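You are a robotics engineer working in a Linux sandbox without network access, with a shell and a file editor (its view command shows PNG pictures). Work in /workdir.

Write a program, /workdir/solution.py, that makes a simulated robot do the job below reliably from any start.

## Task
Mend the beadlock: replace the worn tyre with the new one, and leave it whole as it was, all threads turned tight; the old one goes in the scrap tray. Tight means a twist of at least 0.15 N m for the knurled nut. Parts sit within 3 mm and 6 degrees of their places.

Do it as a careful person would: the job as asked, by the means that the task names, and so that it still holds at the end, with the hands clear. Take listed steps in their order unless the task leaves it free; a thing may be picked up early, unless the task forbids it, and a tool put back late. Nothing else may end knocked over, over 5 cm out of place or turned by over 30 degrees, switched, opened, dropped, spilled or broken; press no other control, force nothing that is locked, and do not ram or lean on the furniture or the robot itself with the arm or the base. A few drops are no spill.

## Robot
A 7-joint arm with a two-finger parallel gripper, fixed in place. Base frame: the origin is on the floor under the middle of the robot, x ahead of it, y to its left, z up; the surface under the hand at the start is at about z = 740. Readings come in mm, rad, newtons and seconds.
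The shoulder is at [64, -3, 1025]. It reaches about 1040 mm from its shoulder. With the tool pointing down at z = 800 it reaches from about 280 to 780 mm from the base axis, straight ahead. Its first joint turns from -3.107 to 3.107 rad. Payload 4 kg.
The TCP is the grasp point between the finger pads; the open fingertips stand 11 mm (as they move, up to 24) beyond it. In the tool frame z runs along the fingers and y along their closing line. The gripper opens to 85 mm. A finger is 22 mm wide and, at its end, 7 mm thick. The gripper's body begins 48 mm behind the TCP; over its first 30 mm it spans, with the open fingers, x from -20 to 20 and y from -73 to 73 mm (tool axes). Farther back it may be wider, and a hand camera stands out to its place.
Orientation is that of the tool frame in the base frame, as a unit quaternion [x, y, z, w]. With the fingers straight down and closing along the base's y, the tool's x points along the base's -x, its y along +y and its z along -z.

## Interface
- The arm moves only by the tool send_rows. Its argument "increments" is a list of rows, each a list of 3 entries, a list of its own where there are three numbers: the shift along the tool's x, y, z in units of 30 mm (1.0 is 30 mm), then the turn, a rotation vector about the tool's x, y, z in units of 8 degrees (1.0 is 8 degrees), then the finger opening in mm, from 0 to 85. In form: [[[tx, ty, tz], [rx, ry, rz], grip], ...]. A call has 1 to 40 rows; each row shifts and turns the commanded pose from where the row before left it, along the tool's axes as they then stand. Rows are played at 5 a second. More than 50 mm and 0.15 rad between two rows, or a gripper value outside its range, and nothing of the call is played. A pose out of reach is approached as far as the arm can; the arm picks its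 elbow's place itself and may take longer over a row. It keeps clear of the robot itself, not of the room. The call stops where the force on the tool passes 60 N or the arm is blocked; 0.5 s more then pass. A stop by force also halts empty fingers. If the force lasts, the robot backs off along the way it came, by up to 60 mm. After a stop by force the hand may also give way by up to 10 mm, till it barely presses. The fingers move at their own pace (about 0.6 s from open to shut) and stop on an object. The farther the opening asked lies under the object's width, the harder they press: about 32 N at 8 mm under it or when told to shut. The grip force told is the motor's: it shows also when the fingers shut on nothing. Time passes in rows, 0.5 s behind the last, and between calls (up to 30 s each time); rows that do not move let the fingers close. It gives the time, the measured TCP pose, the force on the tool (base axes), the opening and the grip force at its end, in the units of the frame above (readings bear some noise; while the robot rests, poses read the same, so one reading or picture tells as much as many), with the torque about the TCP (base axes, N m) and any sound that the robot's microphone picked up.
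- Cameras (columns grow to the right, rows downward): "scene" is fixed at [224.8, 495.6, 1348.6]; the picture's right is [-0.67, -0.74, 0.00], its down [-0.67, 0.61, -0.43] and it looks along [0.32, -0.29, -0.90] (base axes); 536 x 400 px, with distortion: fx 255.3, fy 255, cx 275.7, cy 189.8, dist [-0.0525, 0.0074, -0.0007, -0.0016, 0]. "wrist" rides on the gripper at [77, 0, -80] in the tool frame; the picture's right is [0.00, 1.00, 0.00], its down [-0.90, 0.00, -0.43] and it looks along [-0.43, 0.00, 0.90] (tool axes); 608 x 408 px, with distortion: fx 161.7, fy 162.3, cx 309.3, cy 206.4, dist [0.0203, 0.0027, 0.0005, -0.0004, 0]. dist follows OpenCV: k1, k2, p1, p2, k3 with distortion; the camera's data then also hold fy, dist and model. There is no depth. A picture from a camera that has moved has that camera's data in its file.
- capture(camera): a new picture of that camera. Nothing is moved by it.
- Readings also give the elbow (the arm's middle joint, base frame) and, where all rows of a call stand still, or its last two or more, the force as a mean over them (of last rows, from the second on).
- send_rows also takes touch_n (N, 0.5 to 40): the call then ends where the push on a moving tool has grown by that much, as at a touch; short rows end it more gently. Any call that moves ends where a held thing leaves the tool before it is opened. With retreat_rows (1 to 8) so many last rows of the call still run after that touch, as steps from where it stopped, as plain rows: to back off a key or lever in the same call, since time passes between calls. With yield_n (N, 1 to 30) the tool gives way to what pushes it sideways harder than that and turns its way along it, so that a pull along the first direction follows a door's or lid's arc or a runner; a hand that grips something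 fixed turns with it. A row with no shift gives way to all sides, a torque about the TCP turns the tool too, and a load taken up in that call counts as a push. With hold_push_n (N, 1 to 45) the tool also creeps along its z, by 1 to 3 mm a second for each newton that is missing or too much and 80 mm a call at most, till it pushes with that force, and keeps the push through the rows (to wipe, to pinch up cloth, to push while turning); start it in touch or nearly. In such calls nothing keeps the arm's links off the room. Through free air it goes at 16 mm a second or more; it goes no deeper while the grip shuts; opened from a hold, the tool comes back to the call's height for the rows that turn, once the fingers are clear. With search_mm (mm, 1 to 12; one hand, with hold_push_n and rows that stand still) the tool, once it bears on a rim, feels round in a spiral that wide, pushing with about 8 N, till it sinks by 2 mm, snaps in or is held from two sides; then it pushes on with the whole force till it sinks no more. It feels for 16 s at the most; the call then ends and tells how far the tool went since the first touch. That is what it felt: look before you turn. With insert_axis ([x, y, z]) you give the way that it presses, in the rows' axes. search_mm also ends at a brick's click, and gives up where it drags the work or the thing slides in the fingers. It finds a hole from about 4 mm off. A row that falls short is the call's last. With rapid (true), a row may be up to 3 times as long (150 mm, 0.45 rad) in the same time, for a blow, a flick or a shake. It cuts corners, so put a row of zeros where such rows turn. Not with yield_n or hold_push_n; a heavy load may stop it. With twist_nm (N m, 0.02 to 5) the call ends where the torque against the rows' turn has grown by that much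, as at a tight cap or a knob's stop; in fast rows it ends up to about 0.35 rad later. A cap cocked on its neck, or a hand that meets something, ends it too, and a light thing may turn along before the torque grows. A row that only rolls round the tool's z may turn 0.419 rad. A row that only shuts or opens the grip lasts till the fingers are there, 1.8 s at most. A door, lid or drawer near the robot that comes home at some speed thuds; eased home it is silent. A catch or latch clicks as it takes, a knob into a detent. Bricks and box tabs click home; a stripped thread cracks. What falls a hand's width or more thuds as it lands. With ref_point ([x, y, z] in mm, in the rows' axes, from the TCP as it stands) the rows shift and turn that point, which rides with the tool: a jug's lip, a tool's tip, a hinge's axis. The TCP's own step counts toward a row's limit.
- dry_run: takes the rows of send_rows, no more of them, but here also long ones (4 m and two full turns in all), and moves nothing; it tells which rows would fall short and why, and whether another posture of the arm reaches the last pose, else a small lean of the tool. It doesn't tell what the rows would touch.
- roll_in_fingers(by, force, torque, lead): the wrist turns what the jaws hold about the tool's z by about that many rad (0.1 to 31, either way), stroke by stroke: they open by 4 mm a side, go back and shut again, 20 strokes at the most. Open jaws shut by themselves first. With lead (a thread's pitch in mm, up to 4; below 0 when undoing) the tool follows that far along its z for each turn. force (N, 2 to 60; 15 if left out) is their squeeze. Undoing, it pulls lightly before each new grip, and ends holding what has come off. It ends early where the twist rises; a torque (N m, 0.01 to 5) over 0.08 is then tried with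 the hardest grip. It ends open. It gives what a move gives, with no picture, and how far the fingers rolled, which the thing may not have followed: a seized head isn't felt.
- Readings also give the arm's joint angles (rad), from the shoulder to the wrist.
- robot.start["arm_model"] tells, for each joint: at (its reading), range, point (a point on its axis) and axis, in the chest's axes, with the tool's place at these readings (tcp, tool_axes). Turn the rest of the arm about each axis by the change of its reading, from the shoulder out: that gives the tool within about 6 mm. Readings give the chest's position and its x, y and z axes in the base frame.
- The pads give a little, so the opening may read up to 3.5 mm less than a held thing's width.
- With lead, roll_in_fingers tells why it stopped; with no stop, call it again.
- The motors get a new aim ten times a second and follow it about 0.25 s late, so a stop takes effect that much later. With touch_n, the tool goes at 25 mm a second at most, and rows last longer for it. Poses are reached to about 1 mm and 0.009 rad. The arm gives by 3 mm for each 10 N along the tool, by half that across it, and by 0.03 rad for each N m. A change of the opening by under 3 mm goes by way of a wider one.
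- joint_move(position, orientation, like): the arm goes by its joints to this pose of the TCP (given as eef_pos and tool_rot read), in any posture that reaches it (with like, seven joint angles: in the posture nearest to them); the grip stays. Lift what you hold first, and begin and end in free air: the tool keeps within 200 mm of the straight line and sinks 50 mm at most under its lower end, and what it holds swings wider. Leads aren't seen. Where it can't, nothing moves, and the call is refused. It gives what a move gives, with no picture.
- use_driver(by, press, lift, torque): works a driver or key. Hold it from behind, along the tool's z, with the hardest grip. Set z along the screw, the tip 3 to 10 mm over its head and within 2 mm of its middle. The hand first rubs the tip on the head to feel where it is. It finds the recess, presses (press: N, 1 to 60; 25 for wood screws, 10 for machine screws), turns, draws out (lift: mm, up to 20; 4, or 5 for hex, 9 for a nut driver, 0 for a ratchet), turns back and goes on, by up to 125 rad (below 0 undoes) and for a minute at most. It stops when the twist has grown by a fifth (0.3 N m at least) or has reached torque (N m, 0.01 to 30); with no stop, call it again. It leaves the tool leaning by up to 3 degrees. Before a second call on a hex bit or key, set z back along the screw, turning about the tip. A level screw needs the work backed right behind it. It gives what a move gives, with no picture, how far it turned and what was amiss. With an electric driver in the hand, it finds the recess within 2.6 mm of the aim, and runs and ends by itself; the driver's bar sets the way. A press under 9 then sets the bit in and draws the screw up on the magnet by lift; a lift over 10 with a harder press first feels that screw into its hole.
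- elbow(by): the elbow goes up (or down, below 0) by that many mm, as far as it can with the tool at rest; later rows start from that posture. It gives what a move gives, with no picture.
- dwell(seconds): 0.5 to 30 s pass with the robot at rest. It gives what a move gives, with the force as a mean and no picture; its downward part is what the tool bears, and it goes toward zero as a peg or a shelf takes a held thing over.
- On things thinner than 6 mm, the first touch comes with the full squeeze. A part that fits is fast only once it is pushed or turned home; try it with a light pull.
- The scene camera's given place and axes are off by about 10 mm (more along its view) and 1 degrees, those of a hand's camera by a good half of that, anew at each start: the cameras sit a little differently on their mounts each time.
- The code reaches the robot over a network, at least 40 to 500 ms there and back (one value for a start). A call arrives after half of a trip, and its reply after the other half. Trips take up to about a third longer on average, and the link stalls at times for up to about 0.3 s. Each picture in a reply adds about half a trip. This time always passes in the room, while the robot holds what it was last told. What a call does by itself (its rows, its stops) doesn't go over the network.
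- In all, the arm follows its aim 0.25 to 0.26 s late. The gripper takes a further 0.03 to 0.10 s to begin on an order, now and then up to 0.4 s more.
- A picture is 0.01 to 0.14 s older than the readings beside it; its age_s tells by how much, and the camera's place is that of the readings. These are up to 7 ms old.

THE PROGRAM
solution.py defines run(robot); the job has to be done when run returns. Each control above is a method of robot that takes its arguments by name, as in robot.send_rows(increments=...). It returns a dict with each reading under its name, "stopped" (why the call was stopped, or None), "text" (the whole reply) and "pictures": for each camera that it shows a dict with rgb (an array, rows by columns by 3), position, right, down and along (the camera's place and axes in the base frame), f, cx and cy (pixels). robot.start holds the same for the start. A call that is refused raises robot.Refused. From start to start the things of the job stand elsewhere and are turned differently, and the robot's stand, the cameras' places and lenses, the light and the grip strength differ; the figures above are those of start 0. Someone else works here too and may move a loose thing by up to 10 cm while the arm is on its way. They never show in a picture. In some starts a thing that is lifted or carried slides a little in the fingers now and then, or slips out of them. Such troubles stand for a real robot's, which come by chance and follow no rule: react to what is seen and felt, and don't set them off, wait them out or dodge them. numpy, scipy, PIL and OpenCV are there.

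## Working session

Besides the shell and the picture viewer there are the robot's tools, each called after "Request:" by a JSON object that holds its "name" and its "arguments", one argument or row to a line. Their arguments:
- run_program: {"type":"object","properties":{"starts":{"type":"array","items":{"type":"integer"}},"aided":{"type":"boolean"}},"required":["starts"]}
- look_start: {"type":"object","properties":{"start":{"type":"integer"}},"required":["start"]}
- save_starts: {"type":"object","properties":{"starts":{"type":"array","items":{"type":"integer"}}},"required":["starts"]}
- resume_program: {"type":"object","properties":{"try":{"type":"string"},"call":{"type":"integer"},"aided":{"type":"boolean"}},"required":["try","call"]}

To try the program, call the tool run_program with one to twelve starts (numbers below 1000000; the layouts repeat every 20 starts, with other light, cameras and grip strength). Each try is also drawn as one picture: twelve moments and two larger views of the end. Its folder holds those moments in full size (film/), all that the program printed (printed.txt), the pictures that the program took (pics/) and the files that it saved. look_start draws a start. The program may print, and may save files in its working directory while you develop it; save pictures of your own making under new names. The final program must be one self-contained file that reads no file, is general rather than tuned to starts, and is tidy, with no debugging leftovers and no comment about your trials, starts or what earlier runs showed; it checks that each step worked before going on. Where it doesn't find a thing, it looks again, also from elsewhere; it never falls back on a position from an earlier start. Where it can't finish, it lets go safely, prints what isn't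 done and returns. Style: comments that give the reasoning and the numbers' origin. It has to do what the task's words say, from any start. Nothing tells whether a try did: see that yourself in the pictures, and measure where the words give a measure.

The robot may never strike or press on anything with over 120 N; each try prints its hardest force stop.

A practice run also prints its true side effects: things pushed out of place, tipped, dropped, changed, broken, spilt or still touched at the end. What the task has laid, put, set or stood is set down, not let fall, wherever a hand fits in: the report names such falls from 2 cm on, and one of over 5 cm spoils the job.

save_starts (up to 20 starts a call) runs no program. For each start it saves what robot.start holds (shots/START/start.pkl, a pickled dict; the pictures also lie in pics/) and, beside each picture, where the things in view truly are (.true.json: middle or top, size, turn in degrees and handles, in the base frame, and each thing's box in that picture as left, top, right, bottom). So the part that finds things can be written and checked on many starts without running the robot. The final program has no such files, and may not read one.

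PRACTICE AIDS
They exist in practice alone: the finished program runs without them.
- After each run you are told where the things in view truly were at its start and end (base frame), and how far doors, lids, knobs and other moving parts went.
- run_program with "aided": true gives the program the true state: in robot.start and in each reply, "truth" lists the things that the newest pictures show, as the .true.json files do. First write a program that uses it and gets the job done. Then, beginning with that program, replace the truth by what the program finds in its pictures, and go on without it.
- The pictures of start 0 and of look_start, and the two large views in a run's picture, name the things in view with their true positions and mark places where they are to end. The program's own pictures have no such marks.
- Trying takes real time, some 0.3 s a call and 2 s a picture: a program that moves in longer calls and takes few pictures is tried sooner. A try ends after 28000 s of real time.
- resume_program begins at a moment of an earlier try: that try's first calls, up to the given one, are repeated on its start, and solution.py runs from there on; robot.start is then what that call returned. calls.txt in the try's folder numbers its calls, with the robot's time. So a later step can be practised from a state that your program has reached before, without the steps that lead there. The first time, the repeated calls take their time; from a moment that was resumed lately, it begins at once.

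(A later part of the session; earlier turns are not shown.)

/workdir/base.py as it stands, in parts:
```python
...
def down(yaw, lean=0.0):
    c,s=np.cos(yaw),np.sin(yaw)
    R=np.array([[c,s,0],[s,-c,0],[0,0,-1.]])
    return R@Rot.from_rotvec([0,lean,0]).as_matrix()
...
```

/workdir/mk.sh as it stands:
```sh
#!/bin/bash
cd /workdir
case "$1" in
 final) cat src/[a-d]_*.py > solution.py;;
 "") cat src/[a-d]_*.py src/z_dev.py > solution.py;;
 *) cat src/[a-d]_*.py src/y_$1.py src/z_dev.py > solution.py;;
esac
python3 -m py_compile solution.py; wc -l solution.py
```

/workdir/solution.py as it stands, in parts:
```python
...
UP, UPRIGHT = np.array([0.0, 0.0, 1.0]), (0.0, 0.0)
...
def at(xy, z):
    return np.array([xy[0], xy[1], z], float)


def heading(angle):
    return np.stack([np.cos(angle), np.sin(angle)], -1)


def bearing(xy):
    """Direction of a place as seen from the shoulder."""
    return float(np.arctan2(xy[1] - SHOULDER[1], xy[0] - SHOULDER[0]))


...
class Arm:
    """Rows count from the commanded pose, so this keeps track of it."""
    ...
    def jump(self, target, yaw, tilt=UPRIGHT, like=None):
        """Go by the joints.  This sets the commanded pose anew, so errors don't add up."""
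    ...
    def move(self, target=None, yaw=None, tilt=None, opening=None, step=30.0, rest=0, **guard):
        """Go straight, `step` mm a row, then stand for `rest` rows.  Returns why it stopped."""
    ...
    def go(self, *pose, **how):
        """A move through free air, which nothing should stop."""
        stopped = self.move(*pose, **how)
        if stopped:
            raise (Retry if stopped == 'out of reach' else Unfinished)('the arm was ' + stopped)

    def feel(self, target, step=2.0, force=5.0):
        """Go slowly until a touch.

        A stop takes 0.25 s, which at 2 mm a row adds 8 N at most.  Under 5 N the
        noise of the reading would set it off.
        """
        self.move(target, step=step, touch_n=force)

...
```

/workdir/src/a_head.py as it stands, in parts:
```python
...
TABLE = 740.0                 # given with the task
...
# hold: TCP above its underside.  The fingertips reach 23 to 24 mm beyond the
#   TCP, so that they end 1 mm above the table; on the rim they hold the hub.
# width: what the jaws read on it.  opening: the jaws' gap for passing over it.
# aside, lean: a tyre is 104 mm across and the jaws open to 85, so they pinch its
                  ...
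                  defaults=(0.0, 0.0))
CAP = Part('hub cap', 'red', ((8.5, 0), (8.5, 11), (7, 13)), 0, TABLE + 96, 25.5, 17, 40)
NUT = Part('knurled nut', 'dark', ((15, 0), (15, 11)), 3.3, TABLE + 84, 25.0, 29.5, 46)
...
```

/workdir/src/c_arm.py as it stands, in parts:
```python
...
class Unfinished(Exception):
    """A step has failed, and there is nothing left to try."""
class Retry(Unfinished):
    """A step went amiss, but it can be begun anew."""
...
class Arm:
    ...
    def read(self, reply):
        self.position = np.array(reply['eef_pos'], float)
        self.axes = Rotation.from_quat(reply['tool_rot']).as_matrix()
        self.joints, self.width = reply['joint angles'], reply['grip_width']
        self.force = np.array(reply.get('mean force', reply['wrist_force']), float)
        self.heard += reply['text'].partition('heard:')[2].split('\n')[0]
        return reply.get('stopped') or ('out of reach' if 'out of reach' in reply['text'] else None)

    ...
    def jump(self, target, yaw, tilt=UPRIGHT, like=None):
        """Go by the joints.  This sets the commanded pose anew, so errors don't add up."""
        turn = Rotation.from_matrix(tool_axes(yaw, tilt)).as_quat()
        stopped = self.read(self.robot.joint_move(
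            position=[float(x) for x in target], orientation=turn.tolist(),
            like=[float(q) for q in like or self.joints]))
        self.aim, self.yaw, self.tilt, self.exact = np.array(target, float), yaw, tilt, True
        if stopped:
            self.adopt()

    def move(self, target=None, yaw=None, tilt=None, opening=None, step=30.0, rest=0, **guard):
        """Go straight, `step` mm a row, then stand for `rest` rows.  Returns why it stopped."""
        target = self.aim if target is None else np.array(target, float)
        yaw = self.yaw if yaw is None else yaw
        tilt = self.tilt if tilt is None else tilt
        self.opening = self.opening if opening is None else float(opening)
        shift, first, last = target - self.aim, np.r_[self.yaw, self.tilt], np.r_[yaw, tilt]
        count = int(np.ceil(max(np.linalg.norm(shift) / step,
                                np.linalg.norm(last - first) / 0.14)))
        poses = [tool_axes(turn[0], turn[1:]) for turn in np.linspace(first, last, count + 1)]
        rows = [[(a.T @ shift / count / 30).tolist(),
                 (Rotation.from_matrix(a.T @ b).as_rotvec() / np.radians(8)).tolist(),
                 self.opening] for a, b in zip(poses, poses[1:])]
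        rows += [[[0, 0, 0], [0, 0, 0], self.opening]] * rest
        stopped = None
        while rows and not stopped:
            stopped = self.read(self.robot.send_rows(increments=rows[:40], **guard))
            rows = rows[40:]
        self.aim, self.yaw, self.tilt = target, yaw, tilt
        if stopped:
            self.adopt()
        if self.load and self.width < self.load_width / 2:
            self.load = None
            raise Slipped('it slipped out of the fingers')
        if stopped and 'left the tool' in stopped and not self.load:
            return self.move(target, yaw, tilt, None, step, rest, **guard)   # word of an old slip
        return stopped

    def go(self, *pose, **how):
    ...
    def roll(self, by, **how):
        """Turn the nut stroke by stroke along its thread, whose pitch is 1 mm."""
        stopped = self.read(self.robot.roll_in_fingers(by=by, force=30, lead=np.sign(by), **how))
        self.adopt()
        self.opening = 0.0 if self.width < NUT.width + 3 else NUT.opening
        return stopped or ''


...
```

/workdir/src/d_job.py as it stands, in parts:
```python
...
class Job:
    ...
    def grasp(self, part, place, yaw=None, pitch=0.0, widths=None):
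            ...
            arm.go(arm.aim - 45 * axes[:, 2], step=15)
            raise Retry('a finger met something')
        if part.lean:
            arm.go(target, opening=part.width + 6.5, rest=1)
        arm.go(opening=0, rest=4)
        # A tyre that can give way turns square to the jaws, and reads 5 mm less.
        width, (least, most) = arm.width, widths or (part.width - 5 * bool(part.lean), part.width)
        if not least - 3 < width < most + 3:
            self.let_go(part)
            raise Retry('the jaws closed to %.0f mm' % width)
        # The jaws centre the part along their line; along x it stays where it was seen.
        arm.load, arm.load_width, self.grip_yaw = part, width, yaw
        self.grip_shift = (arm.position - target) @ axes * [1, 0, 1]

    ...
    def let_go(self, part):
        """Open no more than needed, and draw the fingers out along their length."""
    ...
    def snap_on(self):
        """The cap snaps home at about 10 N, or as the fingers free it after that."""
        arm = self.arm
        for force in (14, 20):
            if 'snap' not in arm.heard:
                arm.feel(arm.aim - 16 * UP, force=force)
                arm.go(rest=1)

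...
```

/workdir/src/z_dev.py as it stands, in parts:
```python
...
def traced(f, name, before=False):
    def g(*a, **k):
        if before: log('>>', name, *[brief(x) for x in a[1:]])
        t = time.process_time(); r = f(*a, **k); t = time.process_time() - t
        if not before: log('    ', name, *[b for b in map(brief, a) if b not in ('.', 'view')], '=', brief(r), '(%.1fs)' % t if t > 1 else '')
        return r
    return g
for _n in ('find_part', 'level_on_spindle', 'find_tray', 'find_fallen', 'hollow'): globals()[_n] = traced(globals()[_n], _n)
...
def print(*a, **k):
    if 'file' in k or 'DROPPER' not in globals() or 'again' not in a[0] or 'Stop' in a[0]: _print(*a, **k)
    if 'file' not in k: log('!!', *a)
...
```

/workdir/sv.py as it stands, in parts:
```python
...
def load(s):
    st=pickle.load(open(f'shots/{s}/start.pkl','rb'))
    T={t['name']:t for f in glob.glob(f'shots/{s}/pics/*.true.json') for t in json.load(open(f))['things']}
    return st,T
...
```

Request:
{"name": "resume_program", "arguments": {
  "try": "040_start24",
  "call": 215,
  "aided": true
}}

```text
start 24: the program ran to its end; ended at 795 s after 30 calls; force stops 0; side effects: none; picture: runs/041_start24/film.png
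truly, at the start (base frame, mm): inner rim middle [330.0, 467.0, 772.0], turned 0.0 degrees; new tyre middle [180.0, 515.0, 762.0], turned 168.0 degrees; outer rim middle [330.0, 467.0, 806.0], turned 0.0 degrees; brass hub weight middle [330.0, 467.0, 820.0], turned 0.0 degrees; knurled nut middle [330.0, 467.0, 830.0], turned 0.0 degrees; hub cap middle [330.0, 467.0, 842.0], turned 0.0 degrees; worn tyre middle [330.0, 467.0, 785.0], turned 0.0 degrees; scrap tray top [486.0, 518.0, 744.0], turned 9.0 degrees; sand ladder middle [720.0, 321.0, 752.0], turned 0.0 degrees; ladder rest middle [720.0, 352.0, 745.0], turned 0.0 degrees; sand ladder middle [720.0, 383.0, 752.0], turned 0.0 degrees; scrap tray middle [486.0, 518.0, 753.0], turned 9.0 degrees; thumb nut middle [707.0, 447.0, 748.0], turned 0.0 degrees
truly, at the end (base frame, mm): inner rim middle [330.0, 467.0, 772.0], turned -1.0 degrees; new tyre middle [330.0, 466.0, 785.0], turned 151.0 degrees; outer rim middle [330.0, 467.0, 806.0], turned 4.0 degrees; brass hub weight middle [331.0, 467.0, 820.0], turned 4.0 degrees; knurled nut middle [330.0, 467.0, 829.0], turned 56.0 degrees; hub cap middle [330.0, 466.0, 844.0], turned -2.0 degrees; worn tyre middle [488.0, 517.0, 766.0], turned -14.0 degrees; scrap tray top [486.0, 518.0, 744.0], turned 9.0 degrees; scrap tray middle [486.0, 518.0, 753.0], turned 9.0 degrees; leaflet middle [385.0, 761.0, 873.0], turned 7.0 degrees; green jerry can middle [694.0, 517.0, 764.0], turned -7.0 degrees; thumb nut middle [707.0, 447.0, 748.0], turned 0.0 degrees; sand ladder middle [720.0, 383.0, 752.0], turned 0.0 degrees; ladder rest middle [720.0, 352.0, 745.0], turned 0.0 degrees; sand ladder middle [720.0, 321.0, 752.0], turned 0.0 degrees; red jerry can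 middle [760.0, 510.0, 764.0], turned 4.0 degrees
 [330.5 466.6 906.1] [-0.2  0.7  0.4]  ([330.0, 466.0, 844.0], 0, [837.0, 850.0], -2.0)
stopped in row 4: the force on the tool changed by as much as was asked; the commanded pose now lies on the row's line, as far along as the tool got
pull [330.1 466.4 860.9] [-0.2 -3.6  0.6]  ([330.0, 466.0, 844.0], 0, [837.0, 850.0], -2.0)
open [331.4 469.8 889.9] [ 0.4 -0.3  0.6]  ([330.0, 466.0, 844.0], 0, [837.0, 850.0], -2.0)
press 5 z 874.1 [329.7 467.9 885.6] [-0.4 -0.7  0.7]  ([330.0, 466.0, 844.0], 0, [837.0, 850.0], -2.0)
press 10 z 874.0 [331.2 467.3 885.4] [-0.2 -0.4  0.7]  ([330.0, 466.0, 844.0], 0, [837.0, 850.0], -2.0)
press 15 z 874.2 [330.1 466.1 884.4] [ 0.5  0.  -0.4]  ([330.0, 466.0, 844.0], 0, [837.0, 850.0], -2.0)
press 20 z 874.2 [330.4 465.9 883.4] [-0.6  0.2 -0.5]  ([330.0, 466.0, 844.0], 0, [837.0, 850.0], -2.0)
press 30 z 874.2 [331.3 466.6 884.7] [ 0.1 -0.3  0. ]  ([330.0, 466.0, 844.0], 0, [837.0, 850.0], -2.0)
```

```bash
cd /workdir; cat > src/x_exp5.py <<'E'

def run(robot):
    arm = Arm(robot); axis = np.array([330.3, 467.0]); yaw = arm.yaw
    def cap():
        return [t for t in robot.capture(camera='wrist')['truth'] if t['name'] == 'hub cap'][0]
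    for hold, dx, dy in ((28, 0, 0), (28, 1, 0), (28, 0, 1), (28, -1, -1), (28, 1.5, 1.5), (24.5, 0, 0), (26.5, 0, 1)):
        arm.jump(at(axis, 900), yaw); arm.go(opening=40, rest=2)
        foot = 835.8 if cap()['centre'][2] < 843 else 837.3
        arm.go(at(axis, foot + hold), step=5, rest=1); arm.go(opening=0, rest=4); z0 = arm.position[2]
        arm.move(arm.aim + 14 * UP, step=5, touch_n=15); arm.go(at(axis, 885))
        xy = axis + dx * heading(yaw) + dy * heading(yaw + np.pi / 2)
        arm.jump(at(xy, 885), yaw); arm.go(at(xy, 875), rest=1)
        out = ['hold %.1f (%.1f) d %.1f %.1f %s' % (hold, z0 - foot, dx, dy, arm.heard)]; arm.heard = ''
        for f in (5, 14, 20):
            if 'snap' not in arm.heard:
                arm.feel(at(arm.aim, 845), force=f); arm.go(rest=1); out.append('%dN z%.1f%s' % (f, arm.position[2], arm.heard))
        arm.go(opening=40, rest=3); arm.go(at(axis, 895)); t = cap()
        print(' | '.join(out), '| end', arm.heard, t['centre'], t['foot_top_z']); arm.heard = ''
E
cat src/[a-d]_*.py src/x_exp5.py > solution.py; grep ">> put_on hub cap" -A14 runs/040_start24/log.txt | cut -c1-100 | grep -v PIC;  grep ">> put_on hub cap" -A14 runs/040_start30/log.txt | cut -c1-100 | grep -v PIC; grep ">> put_on hub cap" -A14 runs/040_start25/log.txt | cut -c1-100 | grep -v PIC
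```

```text
>> put_on hub cap
     best_yaw hub cap (330.5,347.1;740.0) 0.00 = -0.88 
196 t726 send 6r g60  -> 329.6 348.5 903.8 y-0.88 F -0.1 -0.6 -0.6 w60.6 j3 0.3 j7 -1.6 
     find_part hub cap [330.5 347.1] 160 = (330.5,348.5;740.0) 
     best_yaw hub cap (330.5,348.5;740.0) 0.00 = -0.88 
198 t728 send 3r g60  -> 330.1 349.9 903.5 y-0.88 F -0.4 -0.0 -0.1 w60.6 j3 0.3 j7 -1.6 
199 t730 send 5r g40  -> 330.3 347.6 807.9 y-0.88 F -0.4 0.0 0.0 w40.3 j3 0.2 j7 -1.6 
200 t732 send 9r g40 touch_n=7 -> 329.7 348.8 764.0 y-0.88 F -0.9 0.3 -0.4 w40.3 j3 0.2 j7 -1.5 
201 t734 send 4r g0  -> 329.6 348.8 764.2 y-0.88 F 0.1 0.1 0.1 w16.8 j3 0.2 j7 -1.5 
202 t736 send 6r g0 touch_n=15 -> 329.7 348.2 791.6 y-0.88 F -0.1 -0.2 0.6 w16.8 j3 0.2 j7 -1.6 
203 t738 send 4r g0  -> 329.6 348.4 906.6 y-0.88 F -0.2 -1.0 0.3 w16.8 j3 0.3 j7 -1.6 
204 t740 send 6r g0  -> 329.4 465.9 904.2 y-0.52 F -0.2 0.5 0.1 w16.8 j3 0.2 j7 -1.5 
205 t741 send 3r g0  -> 330.2 466.1 873.3 y-0.52 F 0.2 -0.1 0.0 w16.8 j3 0.2 j7 -1.4 
206 t744 send 12r g0 touch_n=5.0 -> 329.5 467.8 861.3 y-0.52 F -1.0 -0.8 -0.1 w16.8 j3 0.2 j7 -1.4 s
>> put_on hub cap
     best_yaw hub cap (329.8,396.8;740.0) 0.00 = -0.97 
226 t784 send 6r g60  -> 329.0 398.8 903.5 y-0.96 F -0.1 -0.6 0.1 w60.6 j3 0.3 j7 -1.8 
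     find_part hub cap [329.8 396.8] 160 = (330.1,397.5;740.0) 
     best_yaw hub cap (330.1,397.5;740.0) 0.00 = -0.97 
228 t786 send 3r g60  -> 329.2 399.2 904.4 y-0.96 F -0.2 0.1 -0.1 w60.6 j3 0.3 j7 -1.8 
229 t788 send 5r g40  -> 331.7 395.5 809.8 y-0.96 F 0.2 -0.4 -0.4 w40.4 j3 0.2 j7 -1.8 
230 t790 send 9r g40 touch_n=7 -> 329.1 398.2 765.1 y-0.96 F -0.4 -0.6 -0.1 w40.4 j3 0.2 j7 -1.7 
231 t792 send 4r g0  -> 329.4 398.1 765.4 y-0.96 F 0.1 -0.0 0.2 w16.9 j3 0.2 j7 -1.7 
232 t794 send 6r g0 touch_n=15 -> 329.7 397.9 792.3 y-0.96 F 0.7 -0.3 0.3 w16.9 j3 0.2 j7 -1.8 
233 t795 send 4r g0  -> 332.0 397.4 904.8 y-0.96 F -0.5 0.7 -0.8 w16.9 j3 0.3 j7 -1.8 
234 t797 send 6r g0  -> 328.5 515.1 905.0 y-0.47 F 0.2 1.1 -0.0 w16.9  
235 t798 send 3r g0  -> 328.9 517.0 875.7 y-0.47 F -0.7 -0.3 -0.1 w16.9  
236 t801 send 12r g0 touch_n=5.0 -> 329.2 517.4 862.5 y-0.47 F -0.4 -0.2 2.3 w16.9  stopped in row 9
>> put_on hub cap
     best_yaw hub cap (430.1,396.9;740.0) 0.00 = -0.97 
195 t734 send 6r g60  -> 430.0 395.8 905.5 y-0.97 F 0.0 -0.3 0.0 w60.3 j3 0.2 j7 -1.7 
     find_part hub cap [430.1 396.9] 160 = (430.2,397.9;740.0) 
     best_yaw hub cap (430.2,397.9;740.0) 0.00 = -0.97 
197 t736 send 3r g60  -> 430.0 396.9 905.6 y-0.97 F 0.3 -0.0 0.5 w60.3 j3 0.2 j7 -1.7 
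198 t738 send 5r g40  -> 430.3 398.6 809.6 y-0.97 F -1.0 0.1 0.0 w40.3 j3 0.2 j7 -1.6 
199 t741 send 9r g40 touch_n=7 -> 430.0 398.0 764.5 y-0.97 F 0.1 -0.1 0.0 w40.3 j3 0.2 j7 -1.6 
200 t743 send 4r g0  -> 430.3 398.6 764.7 y-0.97 F -0.2 0.0 0.1 w16.6 j3 0.2 j7 -1.6 
201 t745 send 6r g0 touch_n=15 -> 430.8 397.7 791.5 y-0.97 F 0.1 0.2 0.1 w16.6 j3 0.2 j7 -1.6 
202 t746 send 4r g0  -> 429.3 399.1 905.7 y-0.97 F -0.4 -0.3 -0.8 w16.6 j3 0.2 j7 -1.7 
203 t748 send 6r g0  -> 430.2 518.4 904.4 y-0.62 F 0.2 0.8 0.0 w16.6 j3 0.2 j7 -1.5 
204 t750 send 3r g0  -> 429.8 519.2 876.1 y-0.62 F 1.5 -0.2 0.0 w16.6 j3 0.2 j7 -1.5 
205 t753 send 12r g0 touch_n=5.0 -> 429.5 517.6 861.9 y-0.62 F -1.0 0.8 0.1 w16.6 j3 0.2 j7 -1.5 sto
```

Request:
{"name": "resume_program", "arguments": {
  "try": "040_start24",
  "call": 215,
  "aided": true
}}

```text
start 24: the program ran to its end; ended at 898 s after 112 calls; force stops 0; side effects: none; picture: runs/042_start24/film.png
truly, at the start (base frame, mm): inner rim middle [330.0, 467.0, 772.0], turned 0.0 degrees; new tyre middle [180.0, 515.0, 762.0], turned 168.0 degrees; outer rim middle [330.0, 467.0, 806.0], turned 0.0 degrees; brass hub weight middle [330.0, 467.0, 820.0], turned 0.0 degrees; knurled nut middle [330.0, 467.0, 830.0], turned 0.0 degrees; hub cap middle [330.0, 467.0, 842.0], turned 0.0 degrees; worn tyre middle [330.0, 467.0, 785.0], turned 0.0 degrees; scrap tray top [486.0, 518.0, 744.0], turned 9.0 degrees; sand ladder middle [720.0, 321.0, 752.0], turned 0.0 degrees; ladder rest middle [720.0, 352.0, 745.0], turned 0.0 degrees; sand ladder middle [720.0, 383.0, 752.0], turned 0.0 degrees; scrap tray middle [486.0, 518.0, 753.0], turned 9.0 degrees; thumb nut middle [707.0, 447.0, 748.0], turned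 0.0 degrees
truly, at the end (base frame, mm): inner rim middle [330.0, 467.0, 772.0], turned -1.0 degrees; new tyre middle [330.0, 466.0, 785.0], turned 151.0 degrees; outer rim middle [330.0, 467.0, 806.0], turned 4.0 degrees; brass hub weight middle [331.0, 467.0, 820.0], turned 4.0 degrees; knurled nut middle [330.0, 467.0, 829.0], turned 56.0 degrees; hub cap middle [330.0, 467.0, 842.0], turned -7.0 degrees; worn tyre middle [488.0, 517.0, 766.0], turned -14.0 degrees; scrap tray top [486.0, 518.0, 744.0], turned 9.0 degrees; scrap tray middle [486.0, 518.0, 753.0], turned 9.0 degrees; leaflet middle [385.0, 761.0, 873.0], turned 7.0 degrees; green jerry can middle [694.0, 517.0, 764.0], turned -7.0 degrees; thumb nut middle [707.0, 447.0, 748.0], turned 0.0 degrees; sand ladder middle [720.0, 383.0, 752.0], turned 0.0 degrees; ladder rest middle [720.0, 352.0, 745.0], turned 0.0 degrees; sand ladder middle [720.0, 321.0, 752.0], turned 0.0 degrees
hold 28.0 (27.4) d 0.0 0.0  pop | 5N z870.4 | 14N z863.2 snap | end  snap [330.0, 467.0, 842.0] [836.0, 849.0]
hold 28.0 (28.4) d 1.0 0.0  pop | 5N z871.0 | 14N z863.1 snap | end  snap [330.0, 467.0, 842.0] [836.0, 849.0]
hold 28.0 (27.7) d 0.0 1.0  pop | 5N z864.9 | 14N z862.3 snap | end  snap [330.0, 467.0, 842.0] [836.0, 849.0]
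hold 28.0 (27.6) d -1.0 -1.0  pop | 5N z871.3 | 14N z862.8 snap | end  snap [330.0, 467.0, 842.0] [836.0, 849.0]
hold 28.0 (28.7) d 1.5 1.5  pop | 5N z872.0 | 14N z860.1 snap | end  snap [330.0, 467.0, 842.0] [836.0, 849.0]
hold 24.5 (25.0) d 0.0 0.0  pop | 5N z862.0 | 14N z860.5 snap | end  snap [330.0, 467.0, 842.0] [836.0, 849.0]
hold 26.5 (27.5) d 0.0 1.0  pop | 5N z869.7 | 14N z861.8 snap | end  snap [330.0, 467.0, 842.0] [836.0, 849.0]
```

```bash
cd /workdir; for z in 836.0 830.5 817.0 795.0 763.0; do echo -n "$z: "; grep -h "set_down (.*;$z)" runs/040_start*/log.txt runs/035_start*/log.txt | sed 's/.*= //' | paste -sd' '; done; grep -h "search_mm" runs/040_start*/log.txt | cut -c1-230; python3 - <<'E'
import pickle
s=pickle.load(open('shots/2/start.pkl','rb')) if __import__('os').path.exists('shots/2/start.pkl') else None
print(s['arm_model'] if s else None)
E
sed -n 170,178p runs/040_start22/calls.txt
```

```text
836.0: 1.00  6.70  0.90  1.20  1.10  1.20  6.20  1.30  0.80  0.90  1.10  1.50  0.80  0.90 
830.5: -0.50  -0.40  -4.20  -0.40  -0.40  0.00  -0.30  11.60  9.10  -0.30  12.20  -6.50  -0.20  -6.90  -0.10  13.20  -0.10 
817.0: 0.20  2.20  1.10  -0.30  0.00  -0.10  -0.10  0.20  26.60  0.10  26.10  0.00  2.30  0.00 
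795.0: 47.40  0.00  -0.10  -0.30  0.00  -0.10  5.20  0.10  0.00  0.00  -0.20  0.10  3.30  0.00 
763.0: -0.65  -0.38  -0.45  -0.39  -0.72  -0.56  0.18  6.84  -0.32  -0.73  -0.67  -0.62  -0.77  11.99  7.84  0.20 
153 t433 send 3r g0 hold_push_n=6 search_mm=5 -> 281.3 516.5 831.1 y-0.40 F 0.0 -0.9 0.8 w20.6  the tool went since the first touch: [-0.2, -0.5, -47.3] / stopped in row 3: it sank and bears again, or is held from two sides
207 t752 send 3r g0 hold_push_n=6 search_mm=5 -> 330.0 516.8 861.2 y-0.47 F -2.1 0.5 4.3 w16.9  the tool went since the first touch: [-0.7, 0.4, -5.6] / stopped in row 3: it sank and bears again, or is held from two sides
181 t513 send 3r g0 hold_push_n=6 search_mm=7 -> 307.8 427.3 807.4 y-0.53 F -0.9 -3.3 2.0 w29.1 j3 0.3 j7 -1.1 the tool went since the first touch: [0.2, 0.4, -7.0] / stopped in row 3: it sank and bears again, or is held from two 
200 t560 send 3r g0 hold_push_n=6 search_mm=5 -> 330.5 467.3 836.1 y-0.52 F -0.0 -0.6 5.4 w19.9 j3 0.4 j7 -1.3 the tool went since the first touch: [-0.5, 1.3, -0.2]
255 t839 send 3r g0 hold_push_n=6 search_mm=5 -> 330.1 467.4 862.5 y-0.52 F -1.3 -1.3 3.6 w16.9 j3 0.2 j7 -1.5 the tool went since the first touch: [-0.4, 0.3, -5.3] / stopped in row 3: it sank and bears again, or is held from two
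186 t525 send 3r g0 hold_push_n=6 search_mm=5 -> 330.1 566.9 855.1 y-0.46 F -0.8 0.4 5.1 w29.2 j3 0.2 j7 -1.5 the tool went since the first touch: [-0.1, 0.0, -0.9]
169 t503 send 3r g0 hold_push_n=6 search_mm=5 -> 416.6 -379.7 841.7 y-2.39 F 1.1 1.4 4.0 w24.7 j3 0.5 j7 -1.2 the tool went since the first touch: [-0.9, -0.5, -0.2] / stopped in row 3: it sank and bears again, or is held from two
187 t547 send 3r g0 hold_push_n=6 search_mm=5 -> 416.2 -380.6 851.5 y-2.38 F 0.1 0.8 5.2 w28.9 j3 0.5 j7 -1.2 the tool went since the first touch: [-0.3, -0.1, -0.7]
198 t528 send 3r g0 hold_push_n=6 search_mm=5 -> 331.0 517.9 842.1 y1.18 F -0.9 -1.3 2.4 w24.6 j3 -0.2 j7 -0.0 the tool went since the first touch: [-0.1, -1.3, -26.2] / stopped in row 3: it sank and bears again, or is held from t
216 t575 send 3r g0 hold_push_n=6 search_mm=5 -> 329.9 516.6 852.3 y-0.47 F 0.2 0.1 5.2 w28.7 j3 0.2 j7 -1.5 the tool went since the first touch: [0.0, -0.4, -1.4]
{'at': [0.94178, 0.0569, -0.00541, 1.53188, 0.00017, 1.55299, 2.19388], 'range': [[-3.05433, 3.05433], [-2.19911, 2.19911], [-3.05433, 3.05433], [0.03491, 2.53073], [-3.05433, 3.05433], [-2.04204, 2.04204], [-3.05433, 3.05433]], 'point': [[60.0, 0.0, -128.4], [64.3, -3.2, 0.0], [76.5, 2.8, 210.0], [78.4, 16.2, 420.1], [194.9, 189.1, 416.4], [256.6, 275.1, 414.5], [256.5, 275.2, 247.0]], 'axis': [[0.0, 0.0, 1.0], [-0.8086, 0.5883, 0.0], [-0.0335, -0.046, -0.9984], [-0.8118, 0.584, 0.0003], [-0.5839, -0.8116, 0.0179], [-0.8118, 0.584, 0.0001], [0.0001, 0.0001, 1.0]], 'slides': [False, False, False, False, False, False, False], 'tcp': [256.5, 275.2, 105.0], 'tool_axes': [[-1.0, 0.0005, 0.0001], [0.0005, 1.0, -0.0001], [-0.0001, -0.0001, -1.0]]}
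170 502.1 s send_rows
171 505.3 s send_rows
172 507.1 s send_rows
173 509.7 s send_rows
174 511.5 s send_rows
175 513.5 s send_rows
176 515.2 s send_rows
177 516.4 s send_rows
178 518.5 s send_rows
```

```bash
cd /workdir; cat > src/x_exp6.py <<'E'

def run(robot):
    arm = Arm(robot); arm.opening = 0.0
    def show(tag, o=None):
        o = robot.dwell(seconds=0.5)
        print(tag, np.round(arm.position, 1), np.round(o['joint angles'], 2), np.round(o['elbow']), np.round(o['mean force'], 1))
    show('start'); xy = arm.position[:2].copy()
    for z in (830, 860, 880, 905, 925):
        s = arm.move(at(xy, z)); show('z %d %s' % (z, s))
    s = arm.move(at(xy, 800)); show('down %s' % s)
    s = arm.move(at(xy, 905)); show('up %s' % s)
    m = bearing(xy)
    arm.jump(at(xy, 925), arm.yaw, like=[m, 0.6, 0, 1.3, 0, 1.2, arm.yaw - m]); show('jump')
    s = arm.move(at(xy, 800)); show('down %s' % s)
    s = arm.move(at(xy, 905)); show('up %s' % s)
E
cat src/[a-d]_*.py src/x_exp6.py > solution.py
```

```text
(no output)
```

Request:
{"name": "resume_program", "arguments": {
  "try": "040_start22",
  "call": 175,
  "aided": true
}}

```text
start 22: the program crashed; ended at 533 s after 16 calls; force stops 0; side effects: ty outer is still touched; picture: runs/043_start22/film.png
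truly, at the start (base frame, mm): inner rim middle [230.0, 567.0, 772.0], turned 0.0 degrees; new tyre middle [136.0, 694.0, 762.0], turned -175.0 degrees; outer rim middle [230.0, 567.0, 806.0], turned 0.0 degrees; knurled nut middle [230.0, 567.0, 830.0], turned 0.0 degrees; hub cap middle [230.0, 567.0, 842.0], turned 0.0 degrees; worn tyre middle [230.0, 567.0, 785.0], turned 0.0 degrees; scrap tray top [398.0, 659.0, 744.0], turned 34.0 degrees; red fuse middle [-279.0, 659.0, 756.0], turned 0.0 degrees; narrow terminal plug middle [-283.0, 715.0, 758.0], turned 0.0 degrees
truly, at the end (base frame, mm): inner rim middle [230.0, 567.0, 772.0], turned 1.0 degrees; new tyre middle [230.0, 567.0, 785.0], turned 176.0 degrees; outer rim middle [65.0, 478.0, 879.0], turned 24.0 degrees; brass hub weight middle [334.0, 507.0, 743.0], turned -12.0 degrees; knurled nut middle [111.0, 567.0, 745.0], turned 152.0 degrees; hub cap middle [230.0, 447.0, 746.0], turned -34.0 degrees; worn tyre middle [400.0, 660.0, 766.0], turned 1.0 degrees; scrap tray top [398.0, 659.0, 744.0], turned 34.0 degrees; scrap tray middle [398.0, 659.0, 753.0], turned 34.0 degrees; narrow terminal plug middle [-283.0, 715.0, 758.0], turned 0.0 degrees
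start [ 65.5 477.6 800.9] [ 2.05  0.82  0.8   1.75 -0.73  0.9  -0.93] [ -77.  278. 1308.] [-0.   0.3 -0.4]
z 830 None [ 64.7 478.1 830.5] [ 2.08  0.78  0.85  1.72 -0.7   0.97 -0.96] [ -79.  266. 1322.] [-0.2  0.2 -0.6]
z 860 None [ 64.4 476.6 861.8] [ 2.1   0.73  0.88  1.7  -0.64  1.03 -1.  ] [ -74.  248. 1335.] [ 0.   0.2 -0.7]
z 880 None [ 63.2 476.7 881.6] [ 2.11  0.7   0.9   1.68 -0.61  1.07 -1.03] [ -74.  239. 1342.] [ 0.  -0.2 -0.5]
z 905 stopped in row 1: the arm was blocked (arm near the robot's body); the commanded pose is now the measured one [ 63.6 476.5 886.3] [ 2.11  0.69  0.89  1.67 -0.6   1.08 -1.04] [ -71.  238. 1344.] [ 0.2 -0.  -0.5]
z 925 None [ 64.8 477.  924.4] [ 2.16  0.67  1.    1.61 -0.59  1.2  -1.03] [ -79.  227. 1355.] [ 0.5  0.1 -0.4]
down None [ 65.3 478.9 798. ] [ 2.08  0.84  0.85  1.74 -0.78  0.93 -0.9 ] [ -88.  283. 1304.] [ 0.3 -0.  -0.3]
up None [ 63.7 477.5 903.9] [ 2.14  0.69  0.97  1.64 -0.61  1.14 -1.02] [ -81.  231. 1347.] [-0.1 -0.2 -0.8]
Traceback (most recent call last):
  File "solution.py", line 1496, in run
    arm.jump(at(xy, 925), arm.yaw, like=[m, 0.6, 0, 1.3, 0, 1.2, arm.yaw - m]); show('jump')
    ~~~~~~~~^^^^^^^^^^^^^^^^^^^^^^^^^^^^^^^^^^^^^^^^^^^^^^^^^^^^^^^^^^^^^^^^^^
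  File "solution.py", line 629, in jump
    stopped = self.read(self.robot.joint_move(
                        ~~~~~~~~~~~~~~~~~~~~~^
Refused: it found no way there; nothing moved
```

```bash
cd /workdir; python3 - <<'E'
def sub(f,a,b):
    s=open(f).read(); assert s.count(a)==1,(f,a,s.count(a)); open(f,'w').write(s.replace(a,b))
sub('src/a_head.py','0, TABLE + 96, 25.5, 17, 40)','0, TABLE + 96, 27.5, 17, 40)')
sub('src/a_head.py','''#   TCP, so that they end 1 mm above the table; on the rim they hold the hub.
''','''#   TCP, so that they end 1 mm above the table.  On the rim they hold the hub, and
#   on the cap they stay 3 mm up, or else the nut would take the push that snaps it.
''')
sub('src/c_arm.py','''    def move(self, target=None, yaw=None, tilt=None, opening=None, step=30.0, rest=0, **guard):
''','''    def move(self, target=None, yaw=None, tilt=None, opening=None, step=30.0, rest=0, again=3,
             **guard):
''')
sub('src/c_arm.py','''        if stopped and 'left the tool' in stopped and not self.load:
            return self.move(target, yaw, tilt, None, step, rest, **guard)   # word of an old slip
        return stopped
''','''        # No obstacle is meant by late word of a slip, or by a halt that lets the elbow
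        # make way for the robot's own stand.
        if again and ("robot's body" in stopped or 'left the tool' in stopped and not self.load):
            return self.move(target, yaw, tilt, None, step, rest, again - 1, **guard)
        return stopped
''')
sub('src/c_arm.py','''        stopped = None
        while rows''','''        stopped = ''
        while rows''')
sub('src/c_arm.py','''else None)

    def adopt''',"""else '')

    def adopt""")
sub('src/c_arm.py',"        return stopped or ''\n","        return stopped\n")
sub('src/c_arm.py','''        if stopped:
            raise (Retry if stopped == 'out of reach' else Unfinished)('the arm was ' + stopped)
''','''        if stopped == 'out of reach' or "robot's body" in stopped:
            raise Retry('the arm could not go that way')
        if stopped:
            raise Unfinished('the arm was ' + stopped)
''')
sub('src/d_job.py','''        self.let_go(part)
        if part == CAP and 'snap' not in self.arm.heard:
            raise Retry('it did not snap on')
''','''        self.let_go(part)
''')
sub('src/d_job.py','''        """The cap snaps home at about 10 N, or as the fingers free it after that."""
''','''        """The cap snaps home at about 10 N.  Only a snap under the push shows it is right down."""
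''')
sub('src/d_job.py','''                arm.go(rest=1)

    def give_up''','''                arm.go(rest=1)
        if 'snap' not in arm.heard:
            self.let_go(CAP)
            raise Retry('it did not snap on')

    def give_up''')
E
./mk.sh; awk 'length>100{print FILENAME": "FNR}' src/[a-d]_*.py; grep -n "def read" -A8 src/c_arm.py
```

```text
1575 solution.py
24:    def read(self, reply):
25-        self.position = np.array(reply['eef_pos'], float)
26-        self.axes = Rotation.from_quat(reply['tool_rot']).as_matrix()
27-        self.joints, self.width = reply['joint angles'], reply['grip_width']
28-        self.force = np.array(reply.get('mean force', reply['wrist_force']), float)
29-        self.heard += reply['text'].partition('heard:')[2].split('\n')[0]
30-        return reply.get('stopped') or ('out of reach' if 'out of reach' in reply['text'] else '')
31-
32-    def adopt(self):
```

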